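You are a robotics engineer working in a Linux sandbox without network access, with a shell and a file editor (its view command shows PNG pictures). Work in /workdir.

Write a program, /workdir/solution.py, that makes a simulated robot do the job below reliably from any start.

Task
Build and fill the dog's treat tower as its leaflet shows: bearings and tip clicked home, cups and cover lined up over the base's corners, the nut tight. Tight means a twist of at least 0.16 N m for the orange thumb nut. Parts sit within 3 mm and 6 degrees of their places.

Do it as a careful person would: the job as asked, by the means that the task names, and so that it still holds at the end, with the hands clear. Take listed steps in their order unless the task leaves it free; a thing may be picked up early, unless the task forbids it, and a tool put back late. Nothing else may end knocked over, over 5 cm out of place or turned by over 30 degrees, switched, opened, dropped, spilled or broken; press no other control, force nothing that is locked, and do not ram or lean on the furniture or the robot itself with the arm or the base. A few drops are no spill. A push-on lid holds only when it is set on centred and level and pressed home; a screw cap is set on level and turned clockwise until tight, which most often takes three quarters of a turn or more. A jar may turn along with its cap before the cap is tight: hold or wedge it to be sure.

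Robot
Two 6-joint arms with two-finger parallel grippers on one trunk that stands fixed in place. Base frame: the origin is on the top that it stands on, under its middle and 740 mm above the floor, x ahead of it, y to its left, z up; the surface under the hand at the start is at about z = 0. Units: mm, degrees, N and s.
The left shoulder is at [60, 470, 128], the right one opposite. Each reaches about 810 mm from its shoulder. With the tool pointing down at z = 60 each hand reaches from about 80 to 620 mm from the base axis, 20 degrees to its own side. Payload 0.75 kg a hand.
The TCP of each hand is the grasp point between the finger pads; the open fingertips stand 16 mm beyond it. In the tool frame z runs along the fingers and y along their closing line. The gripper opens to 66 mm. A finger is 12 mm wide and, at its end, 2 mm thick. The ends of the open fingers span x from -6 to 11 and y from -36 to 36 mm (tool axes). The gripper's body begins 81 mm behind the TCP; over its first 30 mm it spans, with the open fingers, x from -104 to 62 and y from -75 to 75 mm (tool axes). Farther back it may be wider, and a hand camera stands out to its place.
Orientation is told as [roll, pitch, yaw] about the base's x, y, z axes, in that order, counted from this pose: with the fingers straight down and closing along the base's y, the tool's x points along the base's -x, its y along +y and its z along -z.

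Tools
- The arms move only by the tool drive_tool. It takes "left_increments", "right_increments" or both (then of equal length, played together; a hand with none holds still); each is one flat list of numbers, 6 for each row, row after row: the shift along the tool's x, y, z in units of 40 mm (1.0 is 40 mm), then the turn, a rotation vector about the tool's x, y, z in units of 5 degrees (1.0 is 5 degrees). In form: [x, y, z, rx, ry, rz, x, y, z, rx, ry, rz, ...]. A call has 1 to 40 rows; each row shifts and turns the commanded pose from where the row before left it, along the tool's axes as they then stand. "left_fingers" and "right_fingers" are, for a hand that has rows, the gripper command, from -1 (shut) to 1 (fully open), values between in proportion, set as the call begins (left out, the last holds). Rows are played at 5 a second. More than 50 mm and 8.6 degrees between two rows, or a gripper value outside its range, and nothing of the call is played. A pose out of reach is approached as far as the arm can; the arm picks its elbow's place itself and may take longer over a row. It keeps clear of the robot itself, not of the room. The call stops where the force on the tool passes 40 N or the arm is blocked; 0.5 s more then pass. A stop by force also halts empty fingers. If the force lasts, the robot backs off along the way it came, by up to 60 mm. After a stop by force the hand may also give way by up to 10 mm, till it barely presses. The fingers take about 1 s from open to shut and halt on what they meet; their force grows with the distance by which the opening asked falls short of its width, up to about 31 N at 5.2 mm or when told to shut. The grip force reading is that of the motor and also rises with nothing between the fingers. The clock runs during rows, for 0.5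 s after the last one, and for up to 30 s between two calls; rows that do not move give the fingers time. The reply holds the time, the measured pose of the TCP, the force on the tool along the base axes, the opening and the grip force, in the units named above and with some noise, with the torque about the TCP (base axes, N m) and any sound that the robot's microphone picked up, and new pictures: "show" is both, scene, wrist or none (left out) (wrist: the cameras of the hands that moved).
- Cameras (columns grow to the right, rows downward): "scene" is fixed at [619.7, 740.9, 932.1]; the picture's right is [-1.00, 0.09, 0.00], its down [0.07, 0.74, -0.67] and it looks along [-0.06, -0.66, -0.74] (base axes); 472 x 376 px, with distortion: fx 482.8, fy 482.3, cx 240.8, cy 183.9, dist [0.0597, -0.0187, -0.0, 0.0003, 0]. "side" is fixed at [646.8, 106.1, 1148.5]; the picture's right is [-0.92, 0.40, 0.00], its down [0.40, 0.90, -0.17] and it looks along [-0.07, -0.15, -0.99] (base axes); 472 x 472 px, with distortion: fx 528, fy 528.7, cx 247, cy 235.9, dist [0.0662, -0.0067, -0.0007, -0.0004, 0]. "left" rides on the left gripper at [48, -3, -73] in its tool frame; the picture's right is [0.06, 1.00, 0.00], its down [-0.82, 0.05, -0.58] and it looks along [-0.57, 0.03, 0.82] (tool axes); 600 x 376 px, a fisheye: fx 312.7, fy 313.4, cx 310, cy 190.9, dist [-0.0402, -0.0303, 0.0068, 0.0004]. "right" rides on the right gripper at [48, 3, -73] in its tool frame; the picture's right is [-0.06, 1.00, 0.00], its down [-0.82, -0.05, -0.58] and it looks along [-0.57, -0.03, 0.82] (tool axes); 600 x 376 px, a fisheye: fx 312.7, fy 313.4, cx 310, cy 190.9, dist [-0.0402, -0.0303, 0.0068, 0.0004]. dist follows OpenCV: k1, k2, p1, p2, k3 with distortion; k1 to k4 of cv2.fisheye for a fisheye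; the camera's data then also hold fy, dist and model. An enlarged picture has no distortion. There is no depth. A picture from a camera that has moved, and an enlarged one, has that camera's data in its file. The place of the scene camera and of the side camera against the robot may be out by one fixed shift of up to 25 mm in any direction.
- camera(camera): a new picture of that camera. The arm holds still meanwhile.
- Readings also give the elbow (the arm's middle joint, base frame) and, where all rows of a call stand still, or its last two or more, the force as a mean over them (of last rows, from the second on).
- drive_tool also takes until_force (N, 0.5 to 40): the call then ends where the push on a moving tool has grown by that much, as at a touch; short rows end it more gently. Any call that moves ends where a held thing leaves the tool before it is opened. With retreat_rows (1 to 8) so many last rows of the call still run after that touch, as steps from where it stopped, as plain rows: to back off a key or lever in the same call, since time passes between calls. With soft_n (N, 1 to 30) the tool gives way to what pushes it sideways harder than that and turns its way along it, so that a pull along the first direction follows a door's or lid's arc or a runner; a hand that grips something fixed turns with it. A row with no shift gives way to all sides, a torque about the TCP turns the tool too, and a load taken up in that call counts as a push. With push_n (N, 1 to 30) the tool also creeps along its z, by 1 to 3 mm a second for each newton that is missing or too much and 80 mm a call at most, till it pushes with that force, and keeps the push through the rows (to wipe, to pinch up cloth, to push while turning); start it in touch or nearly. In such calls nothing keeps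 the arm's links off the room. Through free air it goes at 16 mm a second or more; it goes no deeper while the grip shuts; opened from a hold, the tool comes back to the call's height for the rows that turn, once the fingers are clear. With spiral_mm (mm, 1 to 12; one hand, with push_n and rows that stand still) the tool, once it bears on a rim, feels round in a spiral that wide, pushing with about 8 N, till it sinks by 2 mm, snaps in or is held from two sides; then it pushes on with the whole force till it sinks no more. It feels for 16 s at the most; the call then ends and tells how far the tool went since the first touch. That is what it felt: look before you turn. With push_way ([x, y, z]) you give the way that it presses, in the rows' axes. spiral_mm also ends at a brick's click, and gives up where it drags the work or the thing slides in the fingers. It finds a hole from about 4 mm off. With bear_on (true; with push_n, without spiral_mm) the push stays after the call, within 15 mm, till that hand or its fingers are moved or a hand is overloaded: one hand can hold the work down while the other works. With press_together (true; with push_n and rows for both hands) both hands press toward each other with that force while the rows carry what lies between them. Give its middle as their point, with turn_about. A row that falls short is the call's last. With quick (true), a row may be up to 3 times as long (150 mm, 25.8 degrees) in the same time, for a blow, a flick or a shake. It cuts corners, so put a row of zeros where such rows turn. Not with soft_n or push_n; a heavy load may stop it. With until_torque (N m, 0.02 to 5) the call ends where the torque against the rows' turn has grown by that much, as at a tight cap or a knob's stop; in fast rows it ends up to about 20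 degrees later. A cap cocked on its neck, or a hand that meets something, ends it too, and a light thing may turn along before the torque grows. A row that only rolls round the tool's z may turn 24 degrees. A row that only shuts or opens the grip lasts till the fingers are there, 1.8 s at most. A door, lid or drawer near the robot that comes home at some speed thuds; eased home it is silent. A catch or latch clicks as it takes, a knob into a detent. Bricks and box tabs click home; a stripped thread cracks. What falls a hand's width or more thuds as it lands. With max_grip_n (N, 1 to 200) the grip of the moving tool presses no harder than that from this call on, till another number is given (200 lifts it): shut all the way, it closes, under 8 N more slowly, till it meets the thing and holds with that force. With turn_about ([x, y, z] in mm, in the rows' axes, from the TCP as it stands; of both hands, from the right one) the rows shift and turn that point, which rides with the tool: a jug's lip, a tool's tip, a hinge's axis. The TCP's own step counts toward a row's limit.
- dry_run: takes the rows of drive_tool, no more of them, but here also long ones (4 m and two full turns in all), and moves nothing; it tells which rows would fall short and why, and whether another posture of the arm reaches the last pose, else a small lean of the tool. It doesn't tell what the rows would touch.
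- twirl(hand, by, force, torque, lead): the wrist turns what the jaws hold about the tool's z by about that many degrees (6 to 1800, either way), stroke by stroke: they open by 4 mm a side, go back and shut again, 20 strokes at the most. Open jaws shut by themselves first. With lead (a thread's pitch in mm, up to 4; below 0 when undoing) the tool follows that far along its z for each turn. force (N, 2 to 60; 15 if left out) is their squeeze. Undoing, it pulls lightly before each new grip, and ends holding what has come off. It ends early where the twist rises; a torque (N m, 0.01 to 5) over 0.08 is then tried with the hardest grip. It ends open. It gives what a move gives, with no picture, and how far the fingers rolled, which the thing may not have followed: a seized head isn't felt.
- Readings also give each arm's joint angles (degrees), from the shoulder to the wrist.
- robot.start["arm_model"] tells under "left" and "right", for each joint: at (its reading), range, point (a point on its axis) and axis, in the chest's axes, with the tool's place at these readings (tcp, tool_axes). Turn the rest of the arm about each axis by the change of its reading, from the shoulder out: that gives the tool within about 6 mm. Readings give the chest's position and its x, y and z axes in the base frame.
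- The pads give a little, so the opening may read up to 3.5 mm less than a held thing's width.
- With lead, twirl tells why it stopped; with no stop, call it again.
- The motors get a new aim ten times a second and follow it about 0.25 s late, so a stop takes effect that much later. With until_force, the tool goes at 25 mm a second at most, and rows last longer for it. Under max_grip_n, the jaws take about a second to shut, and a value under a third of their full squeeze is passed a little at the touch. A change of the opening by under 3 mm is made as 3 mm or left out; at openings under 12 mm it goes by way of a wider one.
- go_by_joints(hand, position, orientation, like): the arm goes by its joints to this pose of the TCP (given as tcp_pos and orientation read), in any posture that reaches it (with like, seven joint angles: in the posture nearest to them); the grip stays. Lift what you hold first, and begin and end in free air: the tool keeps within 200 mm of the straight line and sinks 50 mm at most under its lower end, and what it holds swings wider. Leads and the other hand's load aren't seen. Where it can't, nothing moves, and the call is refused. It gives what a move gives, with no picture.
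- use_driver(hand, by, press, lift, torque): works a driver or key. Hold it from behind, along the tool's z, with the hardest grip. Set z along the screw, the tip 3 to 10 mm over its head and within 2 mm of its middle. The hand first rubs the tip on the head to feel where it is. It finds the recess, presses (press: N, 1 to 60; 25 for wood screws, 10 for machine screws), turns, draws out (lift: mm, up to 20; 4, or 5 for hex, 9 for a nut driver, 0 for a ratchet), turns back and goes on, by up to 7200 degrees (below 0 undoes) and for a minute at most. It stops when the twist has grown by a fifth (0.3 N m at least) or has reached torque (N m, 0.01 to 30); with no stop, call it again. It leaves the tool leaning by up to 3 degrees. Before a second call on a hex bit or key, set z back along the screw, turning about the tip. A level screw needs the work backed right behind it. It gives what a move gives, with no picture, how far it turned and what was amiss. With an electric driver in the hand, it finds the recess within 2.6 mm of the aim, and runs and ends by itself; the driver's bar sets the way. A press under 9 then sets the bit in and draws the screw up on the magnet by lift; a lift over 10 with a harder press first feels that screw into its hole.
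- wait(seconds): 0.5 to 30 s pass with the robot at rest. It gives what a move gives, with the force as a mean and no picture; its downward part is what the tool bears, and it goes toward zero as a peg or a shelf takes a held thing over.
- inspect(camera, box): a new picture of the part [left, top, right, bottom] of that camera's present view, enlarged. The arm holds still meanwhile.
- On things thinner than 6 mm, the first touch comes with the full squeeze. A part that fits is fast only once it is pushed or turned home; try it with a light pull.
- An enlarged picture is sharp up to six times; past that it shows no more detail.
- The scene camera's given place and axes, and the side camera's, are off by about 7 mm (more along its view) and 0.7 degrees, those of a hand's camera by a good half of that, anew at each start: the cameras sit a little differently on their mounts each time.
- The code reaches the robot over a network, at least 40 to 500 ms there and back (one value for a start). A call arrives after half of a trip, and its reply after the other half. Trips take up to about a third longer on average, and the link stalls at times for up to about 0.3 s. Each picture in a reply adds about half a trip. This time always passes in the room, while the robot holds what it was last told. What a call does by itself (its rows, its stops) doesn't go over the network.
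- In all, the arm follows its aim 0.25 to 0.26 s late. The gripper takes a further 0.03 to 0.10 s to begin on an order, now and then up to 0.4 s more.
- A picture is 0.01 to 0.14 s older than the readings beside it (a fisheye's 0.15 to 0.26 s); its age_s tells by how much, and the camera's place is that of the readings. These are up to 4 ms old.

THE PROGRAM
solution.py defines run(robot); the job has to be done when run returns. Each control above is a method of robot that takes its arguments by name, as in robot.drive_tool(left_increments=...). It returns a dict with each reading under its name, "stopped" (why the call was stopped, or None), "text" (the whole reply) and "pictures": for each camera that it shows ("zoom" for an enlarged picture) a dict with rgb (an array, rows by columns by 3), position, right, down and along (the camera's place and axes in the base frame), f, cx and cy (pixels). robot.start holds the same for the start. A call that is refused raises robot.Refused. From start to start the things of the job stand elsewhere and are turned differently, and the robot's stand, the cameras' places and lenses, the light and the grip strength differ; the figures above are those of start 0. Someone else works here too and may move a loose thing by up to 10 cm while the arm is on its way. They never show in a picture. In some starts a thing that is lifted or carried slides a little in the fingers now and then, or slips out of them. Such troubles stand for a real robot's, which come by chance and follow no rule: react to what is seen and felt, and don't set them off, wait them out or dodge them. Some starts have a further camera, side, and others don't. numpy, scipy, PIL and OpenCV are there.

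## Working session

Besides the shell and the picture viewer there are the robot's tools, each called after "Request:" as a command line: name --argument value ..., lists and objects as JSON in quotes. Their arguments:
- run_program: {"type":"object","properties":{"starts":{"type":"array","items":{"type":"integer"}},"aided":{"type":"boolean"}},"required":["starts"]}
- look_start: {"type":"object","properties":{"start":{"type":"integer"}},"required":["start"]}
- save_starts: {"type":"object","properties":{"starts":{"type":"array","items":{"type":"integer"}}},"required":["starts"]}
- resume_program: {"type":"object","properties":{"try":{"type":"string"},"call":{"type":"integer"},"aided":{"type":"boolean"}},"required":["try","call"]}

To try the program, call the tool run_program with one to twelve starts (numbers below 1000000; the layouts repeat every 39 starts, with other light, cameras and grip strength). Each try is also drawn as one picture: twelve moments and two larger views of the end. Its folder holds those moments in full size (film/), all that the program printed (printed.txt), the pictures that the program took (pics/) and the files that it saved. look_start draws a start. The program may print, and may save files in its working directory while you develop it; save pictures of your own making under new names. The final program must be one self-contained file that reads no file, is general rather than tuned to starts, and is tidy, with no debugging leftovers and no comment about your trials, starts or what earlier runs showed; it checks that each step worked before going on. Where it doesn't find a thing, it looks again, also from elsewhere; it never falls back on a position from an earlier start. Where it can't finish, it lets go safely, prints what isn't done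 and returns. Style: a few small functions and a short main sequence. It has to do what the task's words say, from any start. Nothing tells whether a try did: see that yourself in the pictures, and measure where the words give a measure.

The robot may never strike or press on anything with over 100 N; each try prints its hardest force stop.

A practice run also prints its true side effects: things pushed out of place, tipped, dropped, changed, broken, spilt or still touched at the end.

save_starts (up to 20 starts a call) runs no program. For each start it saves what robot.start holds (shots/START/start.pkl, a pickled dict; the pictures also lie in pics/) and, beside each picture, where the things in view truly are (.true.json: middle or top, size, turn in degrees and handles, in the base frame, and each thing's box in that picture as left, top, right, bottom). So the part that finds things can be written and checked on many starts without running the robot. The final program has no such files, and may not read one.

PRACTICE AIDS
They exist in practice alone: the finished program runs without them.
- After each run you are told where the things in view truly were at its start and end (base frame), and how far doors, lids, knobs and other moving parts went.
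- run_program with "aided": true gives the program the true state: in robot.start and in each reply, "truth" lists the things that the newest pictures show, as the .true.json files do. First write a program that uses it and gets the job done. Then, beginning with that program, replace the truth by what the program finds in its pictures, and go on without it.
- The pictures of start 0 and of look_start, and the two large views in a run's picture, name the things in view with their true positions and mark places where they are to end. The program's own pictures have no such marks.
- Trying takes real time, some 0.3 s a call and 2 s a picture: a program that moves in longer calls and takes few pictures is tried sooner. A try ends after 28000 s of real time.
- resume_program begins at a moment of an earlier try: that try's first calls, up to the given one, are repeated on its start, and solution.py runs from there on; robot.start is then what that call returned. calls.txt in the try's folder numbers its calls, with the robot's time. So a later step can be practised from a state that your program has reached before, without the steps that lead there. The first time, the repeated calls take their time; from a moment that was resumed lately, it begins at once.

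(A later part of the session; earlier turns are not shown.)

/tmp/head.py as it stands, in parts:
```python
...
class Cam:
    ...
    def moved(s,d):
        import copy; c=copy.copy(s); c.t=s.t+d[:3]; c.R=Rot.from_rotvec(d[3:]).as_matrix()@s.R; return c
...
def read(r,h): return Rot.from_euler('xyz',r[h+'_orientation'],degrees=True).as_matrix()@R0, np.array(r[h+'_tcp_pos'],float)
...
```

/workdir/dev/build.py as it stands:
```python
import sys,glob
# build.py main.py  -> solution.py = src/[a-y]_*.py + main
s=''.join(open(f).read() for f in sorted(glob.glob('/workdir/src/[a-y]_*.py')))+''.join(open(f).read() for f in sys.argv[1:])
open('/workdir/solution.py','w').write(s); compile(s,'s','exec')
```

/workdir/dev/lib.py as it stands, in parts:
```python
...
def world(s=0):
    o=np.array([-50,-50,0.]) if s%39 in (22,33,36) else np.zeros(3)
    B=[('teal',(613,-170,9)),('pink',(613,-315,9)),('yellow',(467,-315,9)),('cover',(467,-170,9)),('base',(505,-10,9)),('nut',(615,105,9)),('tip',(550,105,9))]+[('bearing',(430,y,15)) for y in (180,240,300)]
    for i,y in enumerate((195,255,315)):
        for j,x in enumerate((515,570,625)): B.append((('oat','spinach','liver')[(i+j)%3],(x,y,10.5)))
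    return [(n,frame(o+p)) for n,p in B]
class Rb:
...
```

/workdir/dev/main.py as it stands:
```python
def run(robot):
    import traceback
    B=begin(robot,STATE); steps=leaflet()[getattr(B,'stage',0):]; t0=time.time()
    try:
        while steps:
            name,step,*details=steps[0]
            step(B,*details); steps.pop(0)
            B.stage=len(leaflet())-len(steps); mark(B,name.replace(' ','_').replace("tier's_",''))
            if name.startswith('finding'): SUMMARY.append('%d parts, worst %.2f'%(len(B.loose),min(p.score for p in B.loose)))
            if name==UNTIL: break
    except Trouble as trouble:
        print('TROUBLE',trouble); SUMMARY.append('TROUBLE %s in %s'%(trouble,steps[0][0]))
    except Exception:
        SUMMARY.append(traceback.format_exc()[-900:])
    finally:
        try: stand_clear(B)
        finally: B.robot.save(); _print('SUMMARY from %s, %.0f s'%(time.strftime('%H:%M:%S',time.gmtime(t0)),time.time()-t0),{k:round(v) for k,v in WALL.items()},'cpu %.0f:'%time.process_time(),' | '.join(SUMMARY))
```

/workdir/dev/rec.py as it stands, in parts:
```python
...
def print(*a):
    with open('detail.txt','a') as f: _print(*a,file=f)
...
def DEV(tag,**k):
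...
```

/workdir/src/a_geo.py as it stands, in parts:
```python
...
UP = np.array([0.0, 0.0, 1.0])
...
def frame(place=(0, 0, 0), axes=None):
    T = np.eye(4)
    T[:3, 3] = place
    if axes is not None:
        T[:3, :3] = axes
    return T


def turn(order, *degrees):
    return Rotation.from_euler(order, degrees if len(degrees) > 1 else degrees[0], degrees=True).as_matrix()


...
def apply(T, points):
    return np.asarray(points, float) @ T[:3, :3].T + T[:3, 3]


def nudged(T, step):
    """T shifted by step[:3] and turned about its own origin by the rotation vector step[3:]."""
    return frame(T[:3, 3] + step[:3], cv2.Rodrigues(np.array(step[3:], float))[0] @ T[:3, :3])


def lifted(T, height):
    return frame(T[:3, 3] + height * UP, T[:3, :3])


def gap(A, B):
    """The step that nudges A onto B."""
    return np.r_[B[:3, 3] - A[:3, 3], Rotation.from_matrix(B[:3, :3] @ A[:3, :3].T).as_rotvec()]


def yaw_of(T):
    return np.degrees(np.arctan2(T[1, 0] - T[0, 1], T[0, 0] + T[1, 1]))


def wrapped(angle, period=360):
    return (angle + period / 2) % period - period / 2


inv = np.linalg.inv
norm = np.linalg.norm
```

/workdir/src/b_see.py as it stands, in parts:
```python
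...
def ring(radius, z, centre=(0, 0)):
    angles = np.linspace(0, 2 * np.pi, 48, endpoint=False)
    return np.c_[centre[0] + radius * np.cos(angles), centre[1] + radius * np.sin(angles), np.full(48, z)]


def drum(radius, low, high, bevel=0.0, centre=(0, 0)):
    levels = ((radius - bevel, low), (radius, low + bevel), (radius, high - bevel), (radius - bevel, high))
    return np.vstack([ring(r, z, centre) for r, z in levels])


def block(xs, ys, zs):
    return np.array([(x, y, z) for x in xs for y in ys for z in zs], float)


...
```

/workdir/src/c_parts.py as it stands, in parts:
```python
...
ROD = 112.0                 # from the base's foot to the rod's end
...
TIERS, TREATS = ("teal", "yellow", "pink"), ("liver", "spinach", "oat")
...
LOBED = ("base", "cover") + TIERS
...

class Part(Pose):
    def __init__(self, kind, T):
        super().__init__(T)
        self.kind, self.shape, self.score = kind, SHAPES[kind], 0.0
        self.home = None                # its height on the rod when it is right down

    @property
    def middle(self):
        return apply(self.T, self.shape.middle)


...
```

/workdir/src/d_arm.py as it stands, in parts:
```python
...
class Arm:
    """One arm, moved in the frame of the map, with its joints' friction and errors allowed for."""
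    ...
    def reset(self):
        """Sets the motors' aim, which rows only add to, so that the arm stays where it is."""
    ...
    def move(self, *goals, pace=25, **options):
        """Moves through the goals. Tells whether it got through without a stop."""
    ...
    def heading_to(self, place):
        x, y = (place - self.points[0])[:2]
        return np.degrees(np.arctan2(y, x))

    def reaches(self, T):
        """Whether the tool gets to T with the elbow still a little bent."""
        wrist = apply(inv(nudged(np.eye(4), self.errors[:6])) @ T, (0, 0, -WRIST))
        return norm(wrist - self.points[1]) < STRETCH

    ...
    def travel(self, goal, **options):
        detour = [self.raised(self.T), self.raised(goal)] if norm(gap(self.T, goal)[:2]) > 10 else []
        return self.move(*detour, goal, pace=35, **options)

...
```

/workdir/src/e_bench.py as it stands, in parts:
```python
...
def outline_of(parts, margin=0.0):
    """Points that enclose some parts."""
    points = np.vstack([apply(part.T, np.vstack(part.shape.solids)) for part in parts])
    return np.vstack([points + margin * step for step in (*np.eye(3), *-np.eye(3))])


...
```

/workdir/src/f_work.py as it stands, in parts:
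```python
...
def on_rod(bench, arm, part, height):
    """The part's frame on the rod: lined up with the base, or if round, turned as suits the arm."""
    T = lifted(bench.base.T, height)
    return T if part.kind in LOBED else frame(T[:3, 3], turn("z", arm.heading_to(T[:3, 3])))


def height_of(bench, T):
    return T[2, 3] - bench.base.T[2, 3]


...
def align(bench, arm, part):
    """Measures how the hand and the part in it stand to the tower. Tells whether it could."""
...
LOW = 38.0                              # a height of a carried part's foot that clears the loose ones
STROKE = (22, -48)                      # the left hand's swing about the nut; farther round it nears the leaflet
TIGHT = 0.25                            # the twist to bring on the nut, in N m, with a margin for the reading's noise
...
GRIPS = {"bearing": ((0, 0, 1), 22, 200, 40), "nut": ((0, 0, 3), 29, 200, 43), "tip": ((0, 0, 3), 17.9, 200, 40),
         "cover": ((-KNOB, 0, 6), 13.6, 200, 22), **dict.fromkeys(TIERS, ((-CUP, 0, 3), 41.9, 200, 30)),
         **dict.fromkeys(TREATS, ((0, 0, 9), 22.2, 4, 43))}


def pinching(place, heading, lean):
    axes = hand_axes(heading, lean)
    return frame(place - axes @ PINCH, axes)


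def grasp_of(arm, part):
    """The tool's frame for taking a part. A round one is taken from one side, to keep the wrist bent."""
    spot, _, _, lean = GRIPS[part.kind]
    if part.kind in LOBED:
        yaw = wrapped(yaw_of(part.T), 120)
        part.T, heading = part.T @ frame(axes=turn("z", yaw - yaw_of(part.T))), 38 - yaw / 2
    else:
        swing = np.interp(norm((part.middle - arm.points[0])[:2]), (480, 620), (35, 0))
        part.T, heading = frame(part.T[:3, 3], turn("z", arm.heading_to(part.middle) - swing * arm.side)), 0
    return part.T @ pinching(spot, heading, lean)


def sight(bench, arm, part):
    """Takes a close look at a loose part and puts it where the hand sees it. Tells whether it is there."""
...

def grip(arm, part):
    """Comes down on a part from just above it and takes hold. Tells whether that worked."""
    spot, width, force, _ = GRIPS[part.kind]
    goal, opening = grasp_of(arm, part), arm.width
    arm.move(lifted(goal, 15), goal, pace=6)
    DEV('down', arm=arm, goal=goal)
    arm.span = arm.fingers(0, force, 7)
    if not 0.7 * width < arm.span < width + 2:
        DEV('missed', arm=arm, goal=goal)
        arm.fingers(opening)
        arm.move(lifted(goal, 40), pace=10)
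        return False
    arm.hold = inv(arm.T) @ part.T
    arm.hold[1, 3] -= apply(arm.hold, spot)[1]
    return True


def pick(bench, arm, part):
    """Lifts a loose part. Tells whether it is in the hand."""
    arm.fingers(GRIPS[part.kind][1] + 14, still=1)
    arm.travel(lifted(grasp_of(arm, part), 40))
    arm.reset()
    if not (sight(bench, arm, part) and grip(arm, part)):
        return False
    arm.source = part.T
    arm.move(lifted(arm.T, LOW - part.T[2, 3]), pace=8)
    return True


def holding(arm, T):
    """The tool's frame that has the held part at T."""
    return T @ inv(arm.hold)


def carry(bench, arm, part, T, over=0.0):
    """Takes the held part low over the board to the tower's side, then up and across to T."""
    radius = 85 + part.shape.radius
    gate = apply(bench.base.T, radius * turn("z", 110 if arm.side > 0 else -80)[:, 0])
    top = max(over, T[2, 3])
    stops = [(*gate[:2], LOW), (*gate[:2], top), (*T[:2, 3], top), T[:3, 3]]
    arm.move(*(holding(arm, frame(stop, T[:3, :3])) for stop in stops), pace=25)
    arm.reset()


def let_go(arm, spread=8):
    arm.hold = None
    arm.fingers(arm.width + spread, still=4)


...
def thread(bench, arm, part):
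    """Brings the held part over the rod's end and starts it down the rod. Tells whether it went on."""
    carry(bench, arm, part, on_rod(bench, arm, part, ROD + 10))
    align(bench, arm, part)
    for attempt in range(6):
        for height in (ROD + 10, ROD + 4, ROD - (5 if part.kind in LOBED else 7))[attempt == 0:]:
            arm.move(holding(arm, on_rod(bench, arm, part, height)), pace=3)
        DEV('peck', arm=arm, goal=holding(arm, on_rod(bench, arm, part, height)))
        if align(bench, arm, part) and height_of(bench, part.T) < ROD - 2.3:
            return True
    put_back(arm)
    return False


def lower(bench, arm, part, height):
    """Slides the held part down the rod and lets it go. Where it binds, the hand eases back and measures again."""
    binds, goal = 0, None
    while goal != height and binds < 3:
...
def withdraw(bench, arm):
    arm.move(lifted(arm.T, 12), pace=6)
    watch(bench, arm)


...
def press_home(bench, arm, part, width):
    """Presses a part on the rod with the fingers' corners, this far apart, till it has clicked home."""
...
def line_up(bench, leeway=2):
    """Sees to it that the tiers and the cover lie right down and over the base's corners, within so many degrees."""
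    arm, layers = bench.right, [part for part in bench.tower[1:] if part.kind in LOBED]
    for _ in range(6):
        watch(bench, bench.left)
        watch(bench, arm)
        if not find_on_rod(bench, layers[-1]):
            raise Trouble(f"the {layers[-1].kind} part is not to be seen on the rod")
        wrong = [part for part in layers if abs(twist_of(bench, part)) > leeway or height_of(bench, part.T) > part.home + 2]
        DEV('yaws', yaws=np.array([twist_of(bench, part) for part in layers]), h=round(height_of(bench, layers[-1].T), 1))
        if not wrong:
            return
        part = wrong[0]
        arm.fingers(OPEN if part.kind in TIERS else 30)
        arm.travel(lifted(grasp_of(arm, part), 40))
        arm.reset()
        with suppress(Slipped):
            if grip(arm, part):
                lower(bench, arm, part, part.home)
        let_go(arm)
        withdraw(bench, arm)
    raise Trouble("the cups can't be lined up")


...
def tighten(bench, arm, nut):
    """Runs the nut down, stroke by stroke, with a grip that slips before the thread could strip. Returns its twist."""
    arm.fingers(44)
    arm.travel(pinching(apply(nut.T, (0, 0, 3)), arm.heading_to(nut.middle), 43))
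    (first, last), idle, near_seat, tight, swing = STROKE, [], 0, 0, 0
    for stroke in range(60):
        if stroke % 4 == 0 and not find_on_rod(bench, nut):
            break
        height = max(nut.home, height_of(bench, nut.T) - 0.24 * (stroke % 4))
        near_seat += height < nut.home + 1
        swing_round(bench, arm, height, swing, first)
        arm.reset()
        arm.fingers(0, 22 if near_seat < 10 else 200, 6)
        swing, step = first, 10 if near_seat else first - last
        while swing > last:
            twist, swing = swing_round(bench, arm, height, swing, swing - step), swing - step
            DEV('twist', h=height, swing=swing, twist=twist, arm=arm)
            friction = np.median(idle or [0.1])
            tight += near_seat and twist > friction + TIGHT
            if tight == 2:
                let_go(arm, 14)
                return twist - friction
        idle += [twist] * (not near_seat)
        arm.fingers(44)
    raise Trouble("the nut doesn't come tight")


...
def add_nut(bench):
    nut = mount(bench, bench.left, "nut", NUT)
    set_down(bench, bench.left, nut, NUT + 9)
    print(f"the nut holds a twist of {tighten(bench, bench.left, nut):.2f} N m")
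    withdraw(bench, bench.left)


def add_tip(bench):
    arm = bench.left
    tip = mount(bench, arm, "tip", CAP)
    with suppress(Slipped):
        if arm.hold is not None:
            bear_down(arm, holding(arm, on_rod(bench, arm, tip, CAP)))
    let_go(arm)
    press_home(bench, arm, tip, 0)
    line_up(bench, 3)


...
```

```bash
cd /workdir && cp -r src bak/src_8b && python3 - <<'E'
p='src/f_work.py'; s=open(p).read()
def rep(a,b):
    global s
    assert s.count(a)==1,a
    s=s.replace(a,b)
rep('''STROKE = (22, -48) ''','''MOST_LEAN = 52                          # beyond it the wrist straightens out and the camera comes down to the board
STROKE = (22, -48) ''')
rep('''         **dict.fromkeys(TREATS, ((0, 0, 9), 22.2, 4, 43))}
''','''         **dict.fromkeys(TREATS, ((0, 0, 9), 22.2, 4, 43))}
# how far below the rod's end a part is first aimed, and how far it has to get to be past the rod's shoulder
DIPS = {"bearing": (7, 5.5), "nut": (7, 5.5), "tip": (7, 2.3), **dict.fromkeys(LOBED, (5, 3.5))}
''')
rep('''def grasp_of(arm, part):
    """The tool's frame for taking a part. A round one is taken from one side, to keep the wrist bent."""
    spot, _, _, lean = GRIPS[part.kind]
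    if part.kind in LOBED:
        yaw = wrapped(yaw_of(part.T), 120)
        part.T, heading = part.T @ frame(axes=turn("z", yaw - yaw_of(part.T))), 38 - yaw / 2
    else:
        swing = np.interp(norm((part.middle - arm.points[0])[:2]), (480, 620), (35, 0))
        part.T, heading = frame(part.T[:3, 3], turn("z", arm.heading_to(part.middle) - swing * arm.side)), 0
    return part.T @ pinching(spot, heading, lean)
''','''def grasp_of(arm, part, swing=0, more_lean=0):
    """The tool's frame for taking a part. A round one near the shoulder is taken from one side, to keep the wrist bent."""
    spot, _, _, lean = GRIPS[part.kind]
    if part.kind in LOBED:
        yaw = wrapped(yaw_of(part.T), 120)
        part.T, heading = part.T @ frame(axes=turn("z", yaw - yaw_of(part.T))), 38 - yaw / 2 + swing / 3
    else:
        swing += np.interp(norm((part.middle - arm.points[0])[:2]), (480, 620), (35, 0))
        part.T, heading = frame(part.T[:3, 3], turn("z", arm.heading_to(part.middle) - swing * arm.side)), 0
    return part.T @ pinching(spot, heading, lean + more_lean)


def clearance(bench, part, points):
    """How far some points stay from the rod and from all parts but this one."""
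    solids = [apply(other.T, solid) for other in bench.tower + bench.loose if other is not part for solid in other.shape.solids]
    ways = np.vstack([ring(1, 0)[::2], UP]).T
    spread = points @ ways
    return min((spread - (solid @ ways).max(0)).max(1).min() for solid in solids + [apply(bench.base.T, drum(4, 0, ROD))])


def free_grasp(bench, arm, part):
    """The grasp of a loose part, swung outward and leant as far as it takes to reach it and to leave the hand room."""
    def room(change):
        T = grasp_of(arm, part, *change)
        return min(8, clearance(bench, part, apply(T, hand_points(arm.width)))) if arm.reaches(lifted(T, 40)) else -np.inf

    return grasp_of(arm, part, *max(((swing, lean) for swing in range(0, 61, 10) for lean in (0, 5, 9)), key=room))
''')
rep('''def grip(arm, part):
    """Comes down on a part from just above it and takes hold. Tells whether that worked."""
    spot, width, force, _ = GRIPS[part.kind]
    goal, opening = grasp_of(arm, part), arm.width
''','''def grip(arm, part, goal):
    """Comes down on a part from just above it and takes hold. Tells whether that worked."""
    (spot, width, force, _), opening = GRIPS[part.kind], arm.width
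''')
rep('''    arm.fingers(GRIPS[part.kind][1] + 14, still=1)
    arm.travel(lifted(grasp_of(arm, part), 40))
    arm.reset()
    if not (sight(bench, arm, part) and grip(arm, part)):''','''    arm.fingers(GRIPS[part.kind][1] + 14)
    arm.travel(lifted(free_grasp(bench, arm, part), 40))
    arm.reset()
    if not (sight(bench, arm, part) and grip(arm, part, free_grasp(bench, arm, part))):''')
rep('''            if grip(arm, part):''','''            if grip(arm, part, grasp_of(arm, part)):''')
rep('''def holding(arm, T):
    """The tool's frame that has the held part at T."""
    return T @ inv(arm.hold)
''','''def overlean(arm, T):
    """By how many degrees the hand would have to lean too far to have the held part at T."""
    return max(0, np.degrees(np.arccos(-(T @ inv(arm.hold))[2, 2])) - MOST_LEAN)


def holding(arm, T):
    """The tool's frame that has the held part at T, though tilted if it has turned far in the fingers."""
    tilt = np.radians(overlean(arm, T)) * (T @ inv(arm.hold))[:3, 1]
    return nudged(T, np.r_[0, 0, 0, tilt]) @ inv(arm.hold)
''')
rep('''    """Takes the held part low over the board to the tower's side, then up and across to T."""
    radius = 85 + part.shape.radius
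    gate = apply(bench.base.T, radius * turn("z", 110 if arm.side > 0 else -80)[:, 0])
    top = max(over, T[2, 3])
    stops = [(*gate[:2], LOW), (*gate[:2], top), (*T[:2, 3], top), T[:3, 3]]
    arm.move(*(holding(arm, frame(stop, T[:3, :3])) for stop in stops), pace=25)
    arm.reset()
''','''    """Takes the held part low over the board to the tower's side, then up and across to T; high if the way isn't free."""
    radius = 85 + part.shape.radius
    gate = apply(bench.base.T, radius * turn("z", 110 if arm.side > 0 else -80)[:, 0])
    top = max(over, T[2, 3])
    stops = [(*gate[:2], LOW), (*gate[:2], top), (*T[:2, 3], top), T[:3, 3]]
    path = [holding(arm, frame(stop, T[:3, :3])) for stop in stops]
    load = np.vstack([hand_points(arm.width), apply(arm.hold, np.vstack(part.shape.solids)[::6])])
    swept = [apply(nudged(arm.T, step), load) for step in np.linspace(0, gap(arm.T, path[0]), 10)]
    DEV('way', room=round(clearance(bench, part, np.vstack(swept)), 1))
    if clearance(bench, part, np.vstack(swept)) > 2:
        arm.move(*path, pace=25)
    else:
        arm.travel(path[-1])
    arm.reset()
''')
rep('''    """Brings the held part over the rod's end and starts it down the rod. Tells whether it went on."""
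    carry(bench, arm, part, on_rod(bench, arm, part, ROD + 10))
    align(bench, arm, part)
    for attempt in range(6):
        for height in (ROD + 10, ROD + 4, ROD - (5 if part.kind in LOBED else 7))[attempt == 0:]:
            arm.move(holding(arm, on_rod(bench, arm, part, height)), pace=3)
        DEV('peck', arm=arm, goal=holding(arm, on_rod(bench, arm, part, height)))
        if align(bench, arm, part) and height_of(bench, part.T) < ROD - 2.3:
            return True
''','''    """Brings the held part over the rod's end and starts it down the rod. Tells whether it went on.

    It aims a little short, since an arm that is held up gives way forward."""
    end, (dip, enough) = on_rod(bench, arm, part, ROD), DIPS[part.kind]
    end[:3, 3] -= 0.6 * turn("z", arm.heading_to(end[:3, 3]))[:, 0]
    carry(bench, arm, part, lifted(end, 10))
    align(bench, arm, part)
    for attempt in range(6):
        for height in (10, 4, -dip)[attempt == 0:]:
            arm.move(holding(arm, lifted(end, height)), pace=3)
        DEV('peck', arm=arm, goal=holding(arm, lifted(end, height)))
        if align(bench, arm, part) and height_of(bench, part.T) < ROD - enough:
            return True
        if overlean(arm, end) > 12:
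            break
''')
rep('''    """Sees to it that the tiers and the cover lie right down and over the base's corners, within so many degrees."""
    arm, layers = bench.right, [part for part in bench.tower[1:] if part.kind in LOBED]
    for _ in range(6):''','''    """Lays the tiers and the cover right down and over the base's corners. Tells whether any had to be moved."""
    arm, layers = bench.right, [part for part in bench.tower[1:] if part.kind in LOBED]
    for attempt in range(6):''')
rep('''        if not wrong:
            return
''','''        if not wrong:
            return attempt > 0
''')
rep('''    (first, last), idle, near_seat, tight, swing = STROKE, [], 0, 0, 0''','''    (first, last), idle, near_seat, swing = STROKE, [], 0, 0''')
rep('''arm.fingers(0, 22 if near_seat''','''arm.fingers(0, 26 if near_seat''')
rep('''            tight += near_seat and twist > friction + TIGHT
            if tight == 2:
                let_go(arm, 14)
                return twist - friction
''','''            if near_seat and twist > friction + TIGHT:
                let_go(arm, 14)
                withdraw(bench, arm)
                return twist - friction
''')
rep('''    print(f"the nut holds a twist of {tighten(bench, bench.left, nut):.2f} N m")
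    withdraw(bench, bench.left)
''','''    twist = tighten(bench, bench.left, nut)
    if line_up(bench, 3):
        twist = tighten(bench, bench.left, nut)
    print(f"the nut holds a twist of {twist:.2f} N m")
''')
rep('''    press_home(bench, arm, tip, 0)
    line_up(bench, 3)''','''    press_home(bench, arm, tip, 0)
    line_up(bench, 4.5)''')
open(p,'w').write(s)
p='src/c_parts.py'; s=open(p).read()
rep('''class Part(Pose):''','''def hand_points(width):
    """Points all over the fingers and the gripper's body, in the tool's frame."""
    fingers = [block(np.linspace(-1.25 - 0.17 * back, 10 + 0.22 * back, 3),
                     side * (width / 2 + np.linspace(0, 1.5 + 0.365 * back, 3)), [16 - back])
               for back in range(0, 98, 6) for side in (-1, 1)]
    return np.vstack(fingers + [block(np.linspace(-104, 62, 10), np.linspace(-75, 75, 14), (-81, -111))])


class Part(Pose):''')
open(p,'w').write(s)
E
cat > dev/t_room.py <<'E'
exec(open('/workdir/dev/lib.py').read())
Arm.reset=lambda s:None
class B_: 
    base=property(lambda s:s.tower[0])
def setup(s,stage):
    B=B_(); W=world(s); base=Part('base',dict(W)['base']); B.tower=[base]; B.loose=[Part(k,T) for k,T in W if k!='base']
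    for k,h in list(zip(TIERS+('cover',),(12,33,54,75)))[:stage]:
        B.loose=[p for p in B.loose if p.kind!=k]; B.tower.append(Part(k,lifted(base.T,h)))
    if stage==4: B.loose=[p for p in B.loose if p.kind in('nut','tip')]
    return B
def trial(B,A,p):
    A.width=GRIPS[p.kind][1]+14; g0=grasp_of(A,p); g=free_grasp(B,A,p); d=gap(g0,g)
    c=clearance(B,p,apply(g,hand_points(A.width))); A.hold=inv(g)@p.T; A.width-=14
    T=on_rod(B,A,p,ROD+10); gate=apply(B.base.T,(85+p.shape.radius)*turn('z',110 if A.side>0 else -80)[:,0])
    T0=lifted(g,LOW-p.T[2,3]); P=holding(A,frame((*gate[:2],LOW),T[:3,:3]))
    load=np.vstack([hand_points(A.width),apply(A.hold,np.vstack(p.shape.solids)[::6])])
    w=clearance(B,p,np.vstack([apply(nudged(T0,st),load) for st in np.linspace(0,gap(T0,P),10)]))
    return np.degrees(norm(d[3:])),c,w,A.reaches(lifted(g,40))
if __name__=='__main__':
  for s in (0,22):
    L,R=Arm(Rb(s),'left'),Arm(Rb(s),'right')
    for stage in range(5):
        B=setup(s,stage); todo=[p for p in B.loose if p.kind in ((TIERS+('cover','nut'))[stage],)+(('bearing',TREATS[stage-1]) if 0<stage<4 else ('tip',)*(stage==4))]
        print(s,stage,' '.join('%s %.0f/%.0f/%.0f'%(p.kind,*trial(B,R if p.kind in LOBED else L,p)[:3]) for p in todo))
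  L=Arm(Rb(0),'left')
  for kind in ('nut','tip'):
    B=setup(0,4); p=[p for p in B.loose if p.kind==kind][0]; o=p.T[:2,3].copy(); print(kind,'x:',' '.join('%9d'%x for x in range(int(o[0])-90,int(o[0])+91,20)))
    for y in range(5,130,15):
        row=[]
        for x in range(int(o[0])-90,int(o[0])+91,20):
            p.T=frame((x,y,9))
            if norm(p.T[:2,3]-o)>101 or clearance(B,p,outline_of([p]))<8: row.append(' '*9); continue
            a,c,w,r=trial(B,L,p); row.append('%2.0f/%3.0f%s%s '%(a,min(c,99),'H' if w<=2 else ' ',' ' if r else '!'))
        print('y %4d'%y,' '.join(row))
E
time python3 dev/t_room.py
```

```text
0 0 teal 0/20/13
0 1 yellow 0/90/11 bearing 0/19/32 bearing 0/17/17 bearing 0/35/17 liver 0/13/10 liver 0/12/15 liver 0/23/14
0 2 pink 0/58/13 bearing 0/19/32 bearing 0/17/17 bearing 0/35/17 spinach 0/12/19 spinach 0/13/15 spinach 0/14/15
0 3 cover 0/64/25 bearing 0/19/32 bearing 0/17/17 bearing 0/35/17 oat 0/13/31 oat 0/13/15 oat 0/12/15
0 4 nut 0/10/13 tip 0/30/27
22 0 teal 0/20/13
22 1 yellow 0/90/11 bearing 0/20/32 bearing 0/20/17 bearing 0/38/17 liver 0/13/11 liver 0/10/14 liver 0/23/14
22 2 pink 0/58/13 bearing 0/20/32 bearing 0/20/17 bearing 0/38/17 spinach 0/10/20 spinach 0/17/14 spinach 0/13/14
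22 3 cover 0/64/25 bearing 0/20/32 bearing 0/20/17 bearing 0/38/17 oat 0/17/31 oat 0/13/15 oat 0/10/14
22 4 nut 0/9/13 tip 0/31/27
nut x:       525       545       565       585       605       625       645       665       685       705
y    5                                         31/ -9H   22/-15H                                          
y   20                               41/ -7H   31/ -3H   31/ -0H   22/ -4H    0/-12H!                     
y   35                               41/  1H   41/ 13H   30/  6H   21/  4H   13/  4H    0/ -4H!           
y   50                               50/  8H   22/  9H   30/ 18H   21/ 11    11/ 11     0/  7H!           
y   65                     50/  3    20/  9    11/  9    20/ 11    10/ 10    11/ 11     9/ 12     0/ 26 ! 
y   80                                5/ 10     0/  8    10/ 10     0/  9     0/ 18     5/ 12     0/ 32 ! 
y   95                                0/  4     0/  9     0/ 10     0/ 20     0/ 20     5/ 11     9/ 22   
y  110                               61/  2    30/  9     0/ 12     0/ 20     0/ 20     0/ 20     5/ 17   
y  125  0/ 20                        60/  9    20/ 13     0/ 12     0/ 21     0/ 20     0/ 20     5/ 17   
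tip x:       460       480       500       520       540       560       580       600       620       640
y    5                                                                                                    
y   20                                                             41/ -7H   31/ -3H                      
y   35                                                             41/  2H   41/ 13H   31/  6H            
y   50                                                             40/  8H   30/  9H   30/ 10             
y   65  0/ 29     0/ 17    10/  9                        61/  6    20/  9    40/  5    30/  5    21/ 10   
y   80  0/ 42     0/ 31     0/ 19     5/  8    30/  9     0/ 10     9/  8                        10/  7   
y   95  0/ 55     0/ 44     0/ 32     0/ 22     0/ 19     0/ 21     9/  4                                 
y  110  0/ 66     0/ 57     0/ 46     0/ 37     0/ 34     0/ 25     5/  9                                 
y  125  0/ 70     0/ 70     0/ 59     0/ 51     0/ 47     0/ 32     0/ 19                        31/ -1   
real	0m10.846s
user	0m11.639s
sys	0m0.094s
```

```bash
cd /workdir && sed -i 's/return min(8, clearance(bench, part, apply(T, hand_points/return min(6, clearance(bench, part, apply(T, hand_points/' src/f_work.py && python3 dev/build.py dev/rec.py dev/main.py && rm -rf bak/src_9 && cp -r src bak/src_9 && python3 -m pyflakes solution.py 2>/dev/null | head
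```

```text
(no output)
```

Request:
run_program --starts '[2019,2017,2101,2102,2103,2104,2105,2106]' --aided true

```text
start 2019: the simulator could not run this start; take another

start 2017: the program ran to its end; ended at 1421 s after 910 calls; force stops 0; side effects: none; picture: runs/046_start2017/film.png
truly, at the start (base frame, mm): cup tier middle [601.0, -170.0, 19.0], turned 90.0 degrees; liver treat middle [625.0, 195.0, 17.0], turned 90.0 degrees; liver treat middle [570.0, 255.0, 17.0], turned 140.0 degrees; liver treat middle [515.0, 315.0, 17.0], turned -170.0 degrees; cup tier middle [455.0, -315.0, 19.0], turned 90.0 degrees; spinach treat middle [570.0, 195.0, 17.0], turned 115.0 degrees; spinach treat middle [515.0, 255.0, 17.0], turned 165.0 degrees; spinach treat middle [625.0, 315.0, 17.0], turned -145.0 degrees; cup tier middle [601.0, -315.0, 19.0], turned 90.0 degrees; oat treat middle [515.0, 195.0, 17.0], turned 140.0 degrees; oat treat middle [625.0, 255.0, 17.0], turned -170.0 degrees; oat treat middle [570.0, 315.0, 17.0], turned -120.0 degrees; treat tower cover middle [455.0, -170.0, 17.0], turned 90.0 degrees; skate bearing middle [430.0, 180.0, 19.0], turned 90.0 degrees; skate bearing middle [430.0, 240.0, 19.0], turned 90.0 degrees; skate bearing middle [430.0, 300.0, 19.0], turned 90.0 degrees
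truly, at the end (base frame, mm): cup tier middle [493.0, -9.0, 31.0], turned 89.0 degrees; liver treat middle [529.0, -52.0, 32.0], turned 58.0 degrees; liver treat middle [530.0, 31.0, 32.0], turned 140.0 degrees; liver treat middle [457.0, -8.0, 32.0], turned -166.0 degrees; cup tier middle [493.0, -9.0, 52.0], turned 90.0 degrees; spinach treat middle [528.0, -52.0, 53.0], turned 99.0 degrees; spinach treat middle [529.0, 32.0, 53.0], turned -179.0 degrees; spinach treat middle [456.0, -9.0, 53.0], turned -168.0 degrees; cup tier middle [493.0, -9.0, 73.0], turned 89.0 degrees; oat treat middle [527.0, -54.0, 74.0], turned 138.0 degrees; oat treat middle [528.0, 33.0, 74.0], turned 178.0 degrees; oat treat middle [457.0, -9.0, 74.0], turned -127.0 degrees; treat tower cover middle [493.0, -9.0, 92.0], turned 89.0 degrees; skate bearing middle [505.0, -9.0, 39.0], turned 115.0 degrees; skate bearing middle [505.0, -9.0, 60.0], turned 107.0 degrees; skate bearing middle [505.0, -9.0, 81.0], turned 96.0 degrees
SUMMARY from 07:08:22, 3171 s {'go_by_joints': 59, 'drive_tool': 1857, 'camera': 20, 'inspect': 334} cpu 147: 18 parts, worst 0.37

start 2101: the program ran to its end; ended at 1670 s after 910 calls; force stops 0; side effects: none; picture: runs/046_start2101/film.png
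truly, at the start (base frame, mm): cup tier middle [601.0, -170.0, 19.0], turned 90.0 degrees; liver treat middle [625.0, 195.0, 17.0], turned 90.0 degrees; liver treat middle [570.0, 255.0, 17.0], turned 140.0 degrees; liver treat middle [515.0, 315.0, 17.0], turned -170.0 degrees; cup tier middle [455.0, -315.0, 19.0], turned 90.0 degrees; spinach treat middle [570.0, 195.0, 17.0], turned 115.0 degrees; spinach treat middle [515.0, 255.0, 17.0], turned 165.0 degrees; spinach treat middle [625.0, 315.0, 17.0], turned -145.0 degrees; cup tier middle [601.0, -315.0, 19.0], turned 90.0 degrees; oat treat middle [515.0, 195.0, 17.0], turned 140.0 degrees; oat treat middle [625.0, 255.0, 17.0], turned -170.0 degrees; oat treat middle [570.0, 315.0, 17.0], turned -120.0 degrees; treat tower cover middle [455.0, -170.0, 17.0], turned 90.0 degrees; skate bearing middle [430.0, 180.0, 19.0], turned 90.0 degrees; skate bearing middle [430.0, 240.0, 19.0], turned 90.0 degrees; skate bearing middle [430.0, 300.0, 19.0], turned 90.0 degrees
truly, at the end (base frame, mm): cup tier middle [493.0, -9.0, 31.0], turned 90.0 degrees; liver treat middle [529.0, -52.0, 32.0], turned 58.0 degrees; liver treat middle [529.0, 32.0, 32.0], turned 138.0 degrees; liver treat middle [457.0, -8.0, 32.0], turned -168.0 degrees; cup tier middle [493.0, -8.0, 52.0], turned 89.0 degrees; spinach treat middle [528.0, -51.0, 53.0], turned 94.0 degrees; spinach treat middle [530.0, 32.0, 53.0], turned 179.0 degrees; spinach treat middle [458.0, -8.0, 53.0], turned -172.0 degrees; cup tier middle [493.0, -8.0, 73.0], turned 89.0 degrees; oat treat middle [529.0, -55.0, 74.0], turned 134.0 degrees; oat treat middle [529.0, 32.0, 74.0], turned 174.0 degrees; oat treat middle [457.0, -9.0, 74.0], turned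 -131.0 degrees; treat tower cover middle [493.0, -9.0, 92.0], turned 89.0 degrees; skate bearing middle [505.0, -9.0, 39.0], turned 115.0 degrees; skate bearing middle [505.0, -9.0, 60.0], turned 98.0 degrees; skate bearing middle [505.0, -9.0, 81.0], turned 99.0 degrees
SUMMARY from 07:08:42, 3527 s {'go_by_joints': 75, 'drive_tool': 2139, 'camera': 25, 'inspect': 376} cpu 149: 18 parts, worst 0.28 | found [ 607.61 -114.44    9.  ]

start 2102: the simulator could not run this start; take another

start 2103: the simulator could not run this start; take another

start 2104: the program ran to its end; ended at 1474 s after 908 calls; force stops 0; side effects: none; picture: runs/046_start2104/film.png
truly, at the start (base frame, mm): cup tier middle [601.0, -170.0, 19.0], turned 90.0 degrees; liver treat middle [625.0, 195.0, 17.0], turned 90.0 degrees; liver treat middle [570.0, 255.0, 17.0], turned 140.0 degrees; liver treat middle [515.0, 315.0, 17.0], turned -170.0 degrees; cup tier middle [455.0, -315.0, 19.0], turned 90.0 degrees; spinach treat middle [570.0, 195.0, 17.0], turned 115.0 degrees; spinach treat middle [515.0, 255.0, 17.0], turned 165.0 degrees; spinach treat middle [625.0, 315.0, 17.0], turned -145.0 degrees; cup tier middle [601.0, -315.0, 19.0], turned 90.0 degrees; oat treat middle [515.0, 195.0, 17.0], turned 140.0 degrees; oat treat middle [625.0, 255.0, 17.0], turned -170.0 degrees; oat treat middle [570.0, 315.0, 17.0], turned -120.0 degrees; treat tower cover middle [455.0, -170.0, 17.0], turned 90.0 degrees; skate bearing middle [430.0, 180.0, 19.0], turned 90.0 degrees; skate bearing middle [430.0, 240.0, 19.0], turned 90.0 degrees; skate bearing middle [430.0, 300.0, 19.0], turned 90.0 degrees
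truly, at the end (base frame, mm): cup tier middle [493.0, -8.0, 31.0], turned 89.0 degrees; liver treat middle [527.0, -48.0, 32.0], turned 56.0 degrees; liver treat middle [530.0, 32.0, 32.0], turned 132.0 degrees; liver treat middle [457.0, -9.0, 32.0], turned -168.0 degrees; cup tier middle [493.0, -9.0, 52.0], turned 90.0 degrees; spinach treat middle [531.0, -50.0, 53.0], turned 90.0 degrees; spinach treat middle [529.0, 33.0, 53.0], turned 174.0 degrees; spinach treat middle [457.0, -9.0, 53.0], turned -174.0 degrees; cup tier middle [493.0, -8.0, 73.0], turned 89.0 degrees; oat treat middle [528.0, -52.0, 74.0], turned 132.0 degrees; oat treat middle [529.0, 32.0, 74.0], turned 169.0 degrees; oat treat middle [457.0, -8.0, 74.0], turned -129.0 degrees; treat tower cover middle [493.0, -8.0, 92.0], turned 90.0 degrees; skate bearing middle [505.0, -9.0, 39.0], turned 117.0 degrees; skate bearing middle [505.0, -9.0, 60.0], turned 113.0 degrees; skate bearing middle [505.0, -8.0, 81.0], turned 97.0 degrees
SUMMARY from 07:08:39, 3270 s {'go_by_joints': 65, 'drive_tool': 1950, 'camera': 19, 'inspect': 324} cpu 147: 18 parts, worst 0.35

start 2105: the simulator could not run this start; take another

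start 2106: the program ran to its end; ended at 1592 s after 926 calls; force stops 0; side effects: none; picture: runs/046_start2106/film.png
truly, at the start (base frame, mm): cup tier middle [601.0, -170.0, 19.0], turned 90.0 degrees; liver treat middle [625.0, 195.0, 17.0], turned 90.0 degrees; liver treat middle [570.0, 255.0, 17.0], turned 140.0 degrees; liver treat middle [515.0, 315.0, 17.0], turned -170.0 degrees; cup tier middle [455.0, -315.0, 19.0], turned 90.0 degrees; spinach treat middle [570.0, 195.0, 17.0], turned 115.0 degrees; spinach treat middle [515.0, 255.0, 17.0], turned 165.0 degrees; spinach treat middle [625.0, 315.0, 17.0], turned -145.0 degrees; cup tier middle [601.0, -315.0, 19.0], turned 90.0 degrees; oat treat middle [515.0, 195.0, 17.0], turned 140.0 degrees; oat treat middle [625.0, 255.0, 17.0], turned -170.0 degrees; oat treat middle [570.0, 315.0, 17.0], turned -120.0 degrees; treat tower cover middle [455.0, -170.0, 17.0], turned 90.0 degrees; skate bearing middle [430.0, 180.0, 19.0], turned 90.0 degrees; skate bearing middle [430.0, 240.0, 19.0], turned 90.0 degrees; skate bearing middle [430.0, 300.0, 19.0], turned 90.0 degrees
truly, at the end (base frame, mm): cup tier middle [492.0, -9.0, 31.0], turned 88.0 degrees; liver treat middle [527.0, -52.0, 32.0], turned 63.0 degrees; liver treat middle [528.0, 31.0, 32.0], turned 144.0 degrees; liver treat middle [456.0, -8.0, 32.0], turned -159.0 degrees; cup tier middle [492.0, -9.0, 52.0], turned 89.0 degrees; spinach treat middle [527.0, -52.0, 53.0], turned 103.0 degrees; spinach treat middle [528.0, 31.0, 53.0], turned 179.0 degrees; spinach treat middle [456.0, -9.0, 53.0], turned -164.0 degrees; cup tier middle [492.0, -9.0, 73.0], turned 88.0 degrees; oat treat middle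 [527.0, -53.0, 74.0], turned 138.0 degrees; oat treat middle [528.0, 32.0, 74.0], turned 177.0 degrees; oat treat middle [456.0, -9.0, 74.0], turned -130.0 degrees; treat tower cover middle [492.0, -10.0, 92.0], turned 89.0 degrees; skate bearing middle [504.0, -10.0, 39.0], turned 118.0 degrees; skate bearing middle [504.0, -10.0, 60.0], turned 109.0 degrees; skate bearing middle [504.0, -10.0, 81.0], turned 99.0 degrees
SUMMARY from 07:08:22, 3433 s {'go_by_joints': 77, 'drive_tool': 2181, 'camera': 20, 'inspect': 340} cpu 146: 18 parts, worst 0.45 | found [549.83 244.08  10.88]
```

```bash
cd /workdir; for r in runs/046_*; do echo "== $r $(ls $r | wc -l) files, last write $(stat -c %y $r/detail.txt | cut -c12-19)"; grep -v "^TRUTH" $r/detail.txt | grep "^#" | tail -1; grep -c "^peck" $r/detail.txt; grep -E "^(BIND|SLIP|missed|STOP|TROUBLE)" $r/detail.txt; grep "^twist" $r/detail.txt | tail -8 | awk '{printf "%s ",$5}'; grep "holds a twist" $r/detail.txt; grep "^way" $r/detail.txt | grep -o "[-0-9.]*)}" | tr -d ')}' | tr '\n' ' '; echo; done; df -h /workdir | tail -1; du -sh runs; free -g | head -2
```

```text
== runs/046_start2017 101 files, last write 08:01:04
# tip call 906
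9
0.05 0.07 0.08 -0.01 0.07 0.12 0.28 0.38 the nut holds a twist of 0.27 N m
13.0 31.0 12.3 13.8 15.3 10.6 31.3 18.1 15.7 15.8 11.8 30.3 35.2 24.8 34.9 25.3 13.7 27.0 
== runs/046_start2019 88 files, last write 07:41:12
# cover call 586
8
0.11 0.08 0.01 0.08 0.07 0.06 0.08 0.08 12.8 30.3 12.8 12.9 14.6 10.7 30.4 19.0 16.4 14.6 12.4 29.8 34.2 24.6 34.2 25.3 15.6 
== runs/046_start2101 102 files, last write 08:07:19
# tip call 906
9
0.10 0.04 0.00 0.03 0.02 0.18 0.26 0.38 the nut holds a twist of 0.28 N m
11.8 30.6 13.1 12.4 15.1 11.0 31.2 16.0 15.9 15.9 11.7 29.7 34.7 25.5 34.9 24.9 14.3 28.0 
== runs/046_start2102 91 files, last write 07:55:45
# cover call 609
8
BIND off [0.08 1.91 7.69] w 40.8 F [-4.1 -2.6 13. ] 
BIND off [0.05 0.64 6.22] w 40.8 F [-5.6 -6.4  5.2] 
BIND off [0.35 0.67 8.87] w 40.8 F [-7.9 -7.1  5.6] 
0.08 0.08 0.07 0.00 0.09 0.07 0.04 0.07 12.9 30.2 13.2 13.8 14.5 12.1 31.2 17.3 17.2 15.0 11.7 31.9 34.4 24.3 34.5 25.2 12.6 
== runs/046_start2103 88 files, last write 07:55:45
# cover call 597
8
BIND off [0.33 1.82 7.58] w 41.0 F [-4.7 -4.2 13.5] 
0.10 0.08 0.10 0.10 0.05 0.08 0.11 0.12 12.9 32.9 12.6 14.2 13.9 10.8 32.1 17.8 15.5 15.7 11.7 31.6 34.7 24.6 34.7 25.4 14.5 
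== runs/046_start2104 101 files, last write 08:02:59
# tip call 904
9
0.11 0.15 0.01 0.04 -0.02 0.16 0.27 0.38 the nut holds a twist of 0.26 N m
13.0 30.7 13.3 14.2 15.4 10.2 30.8 17.2 16.1 16.0 12.1 31.7 34.7 25.4 34.8 24.9 14.2 27.1 
== runs/046_start2105 85 files, last write 07:41:19
# cover call 592
9
STOP call 84 stopped in row 5 (right hand): the held thing left the tool; the commanded pose is now the measured one
0.10 0.13 0.09 0.10 0.15 0.08 0.11 0.11 12.9 31.4 13.5 15.6 16.0 10.4 31.4 19.0 16.9 16.5 11.9 31.4 34.9 24.5 35.0 24.7 15.2 
== runs/046_start2106 104 files, last write 08:05:25
# tip call 922
10
0.02 0.06 0.07 0.16 0.30 0.29 0.21 0.43 the nut holds a twist of 0.33 N m
12.9 31.6 12.2 14.3 13.9 11.0 31.2 18.3 15.6 15.8 12.4 31.6 34.9 24.1 35.0 25.5 13.2 27.4 
/dev/vda        252G   35G   48G  42% /
32G	runs
               total        used        free      shared  buff/cache   available
Mem:               3           0           3           0           0           3
```

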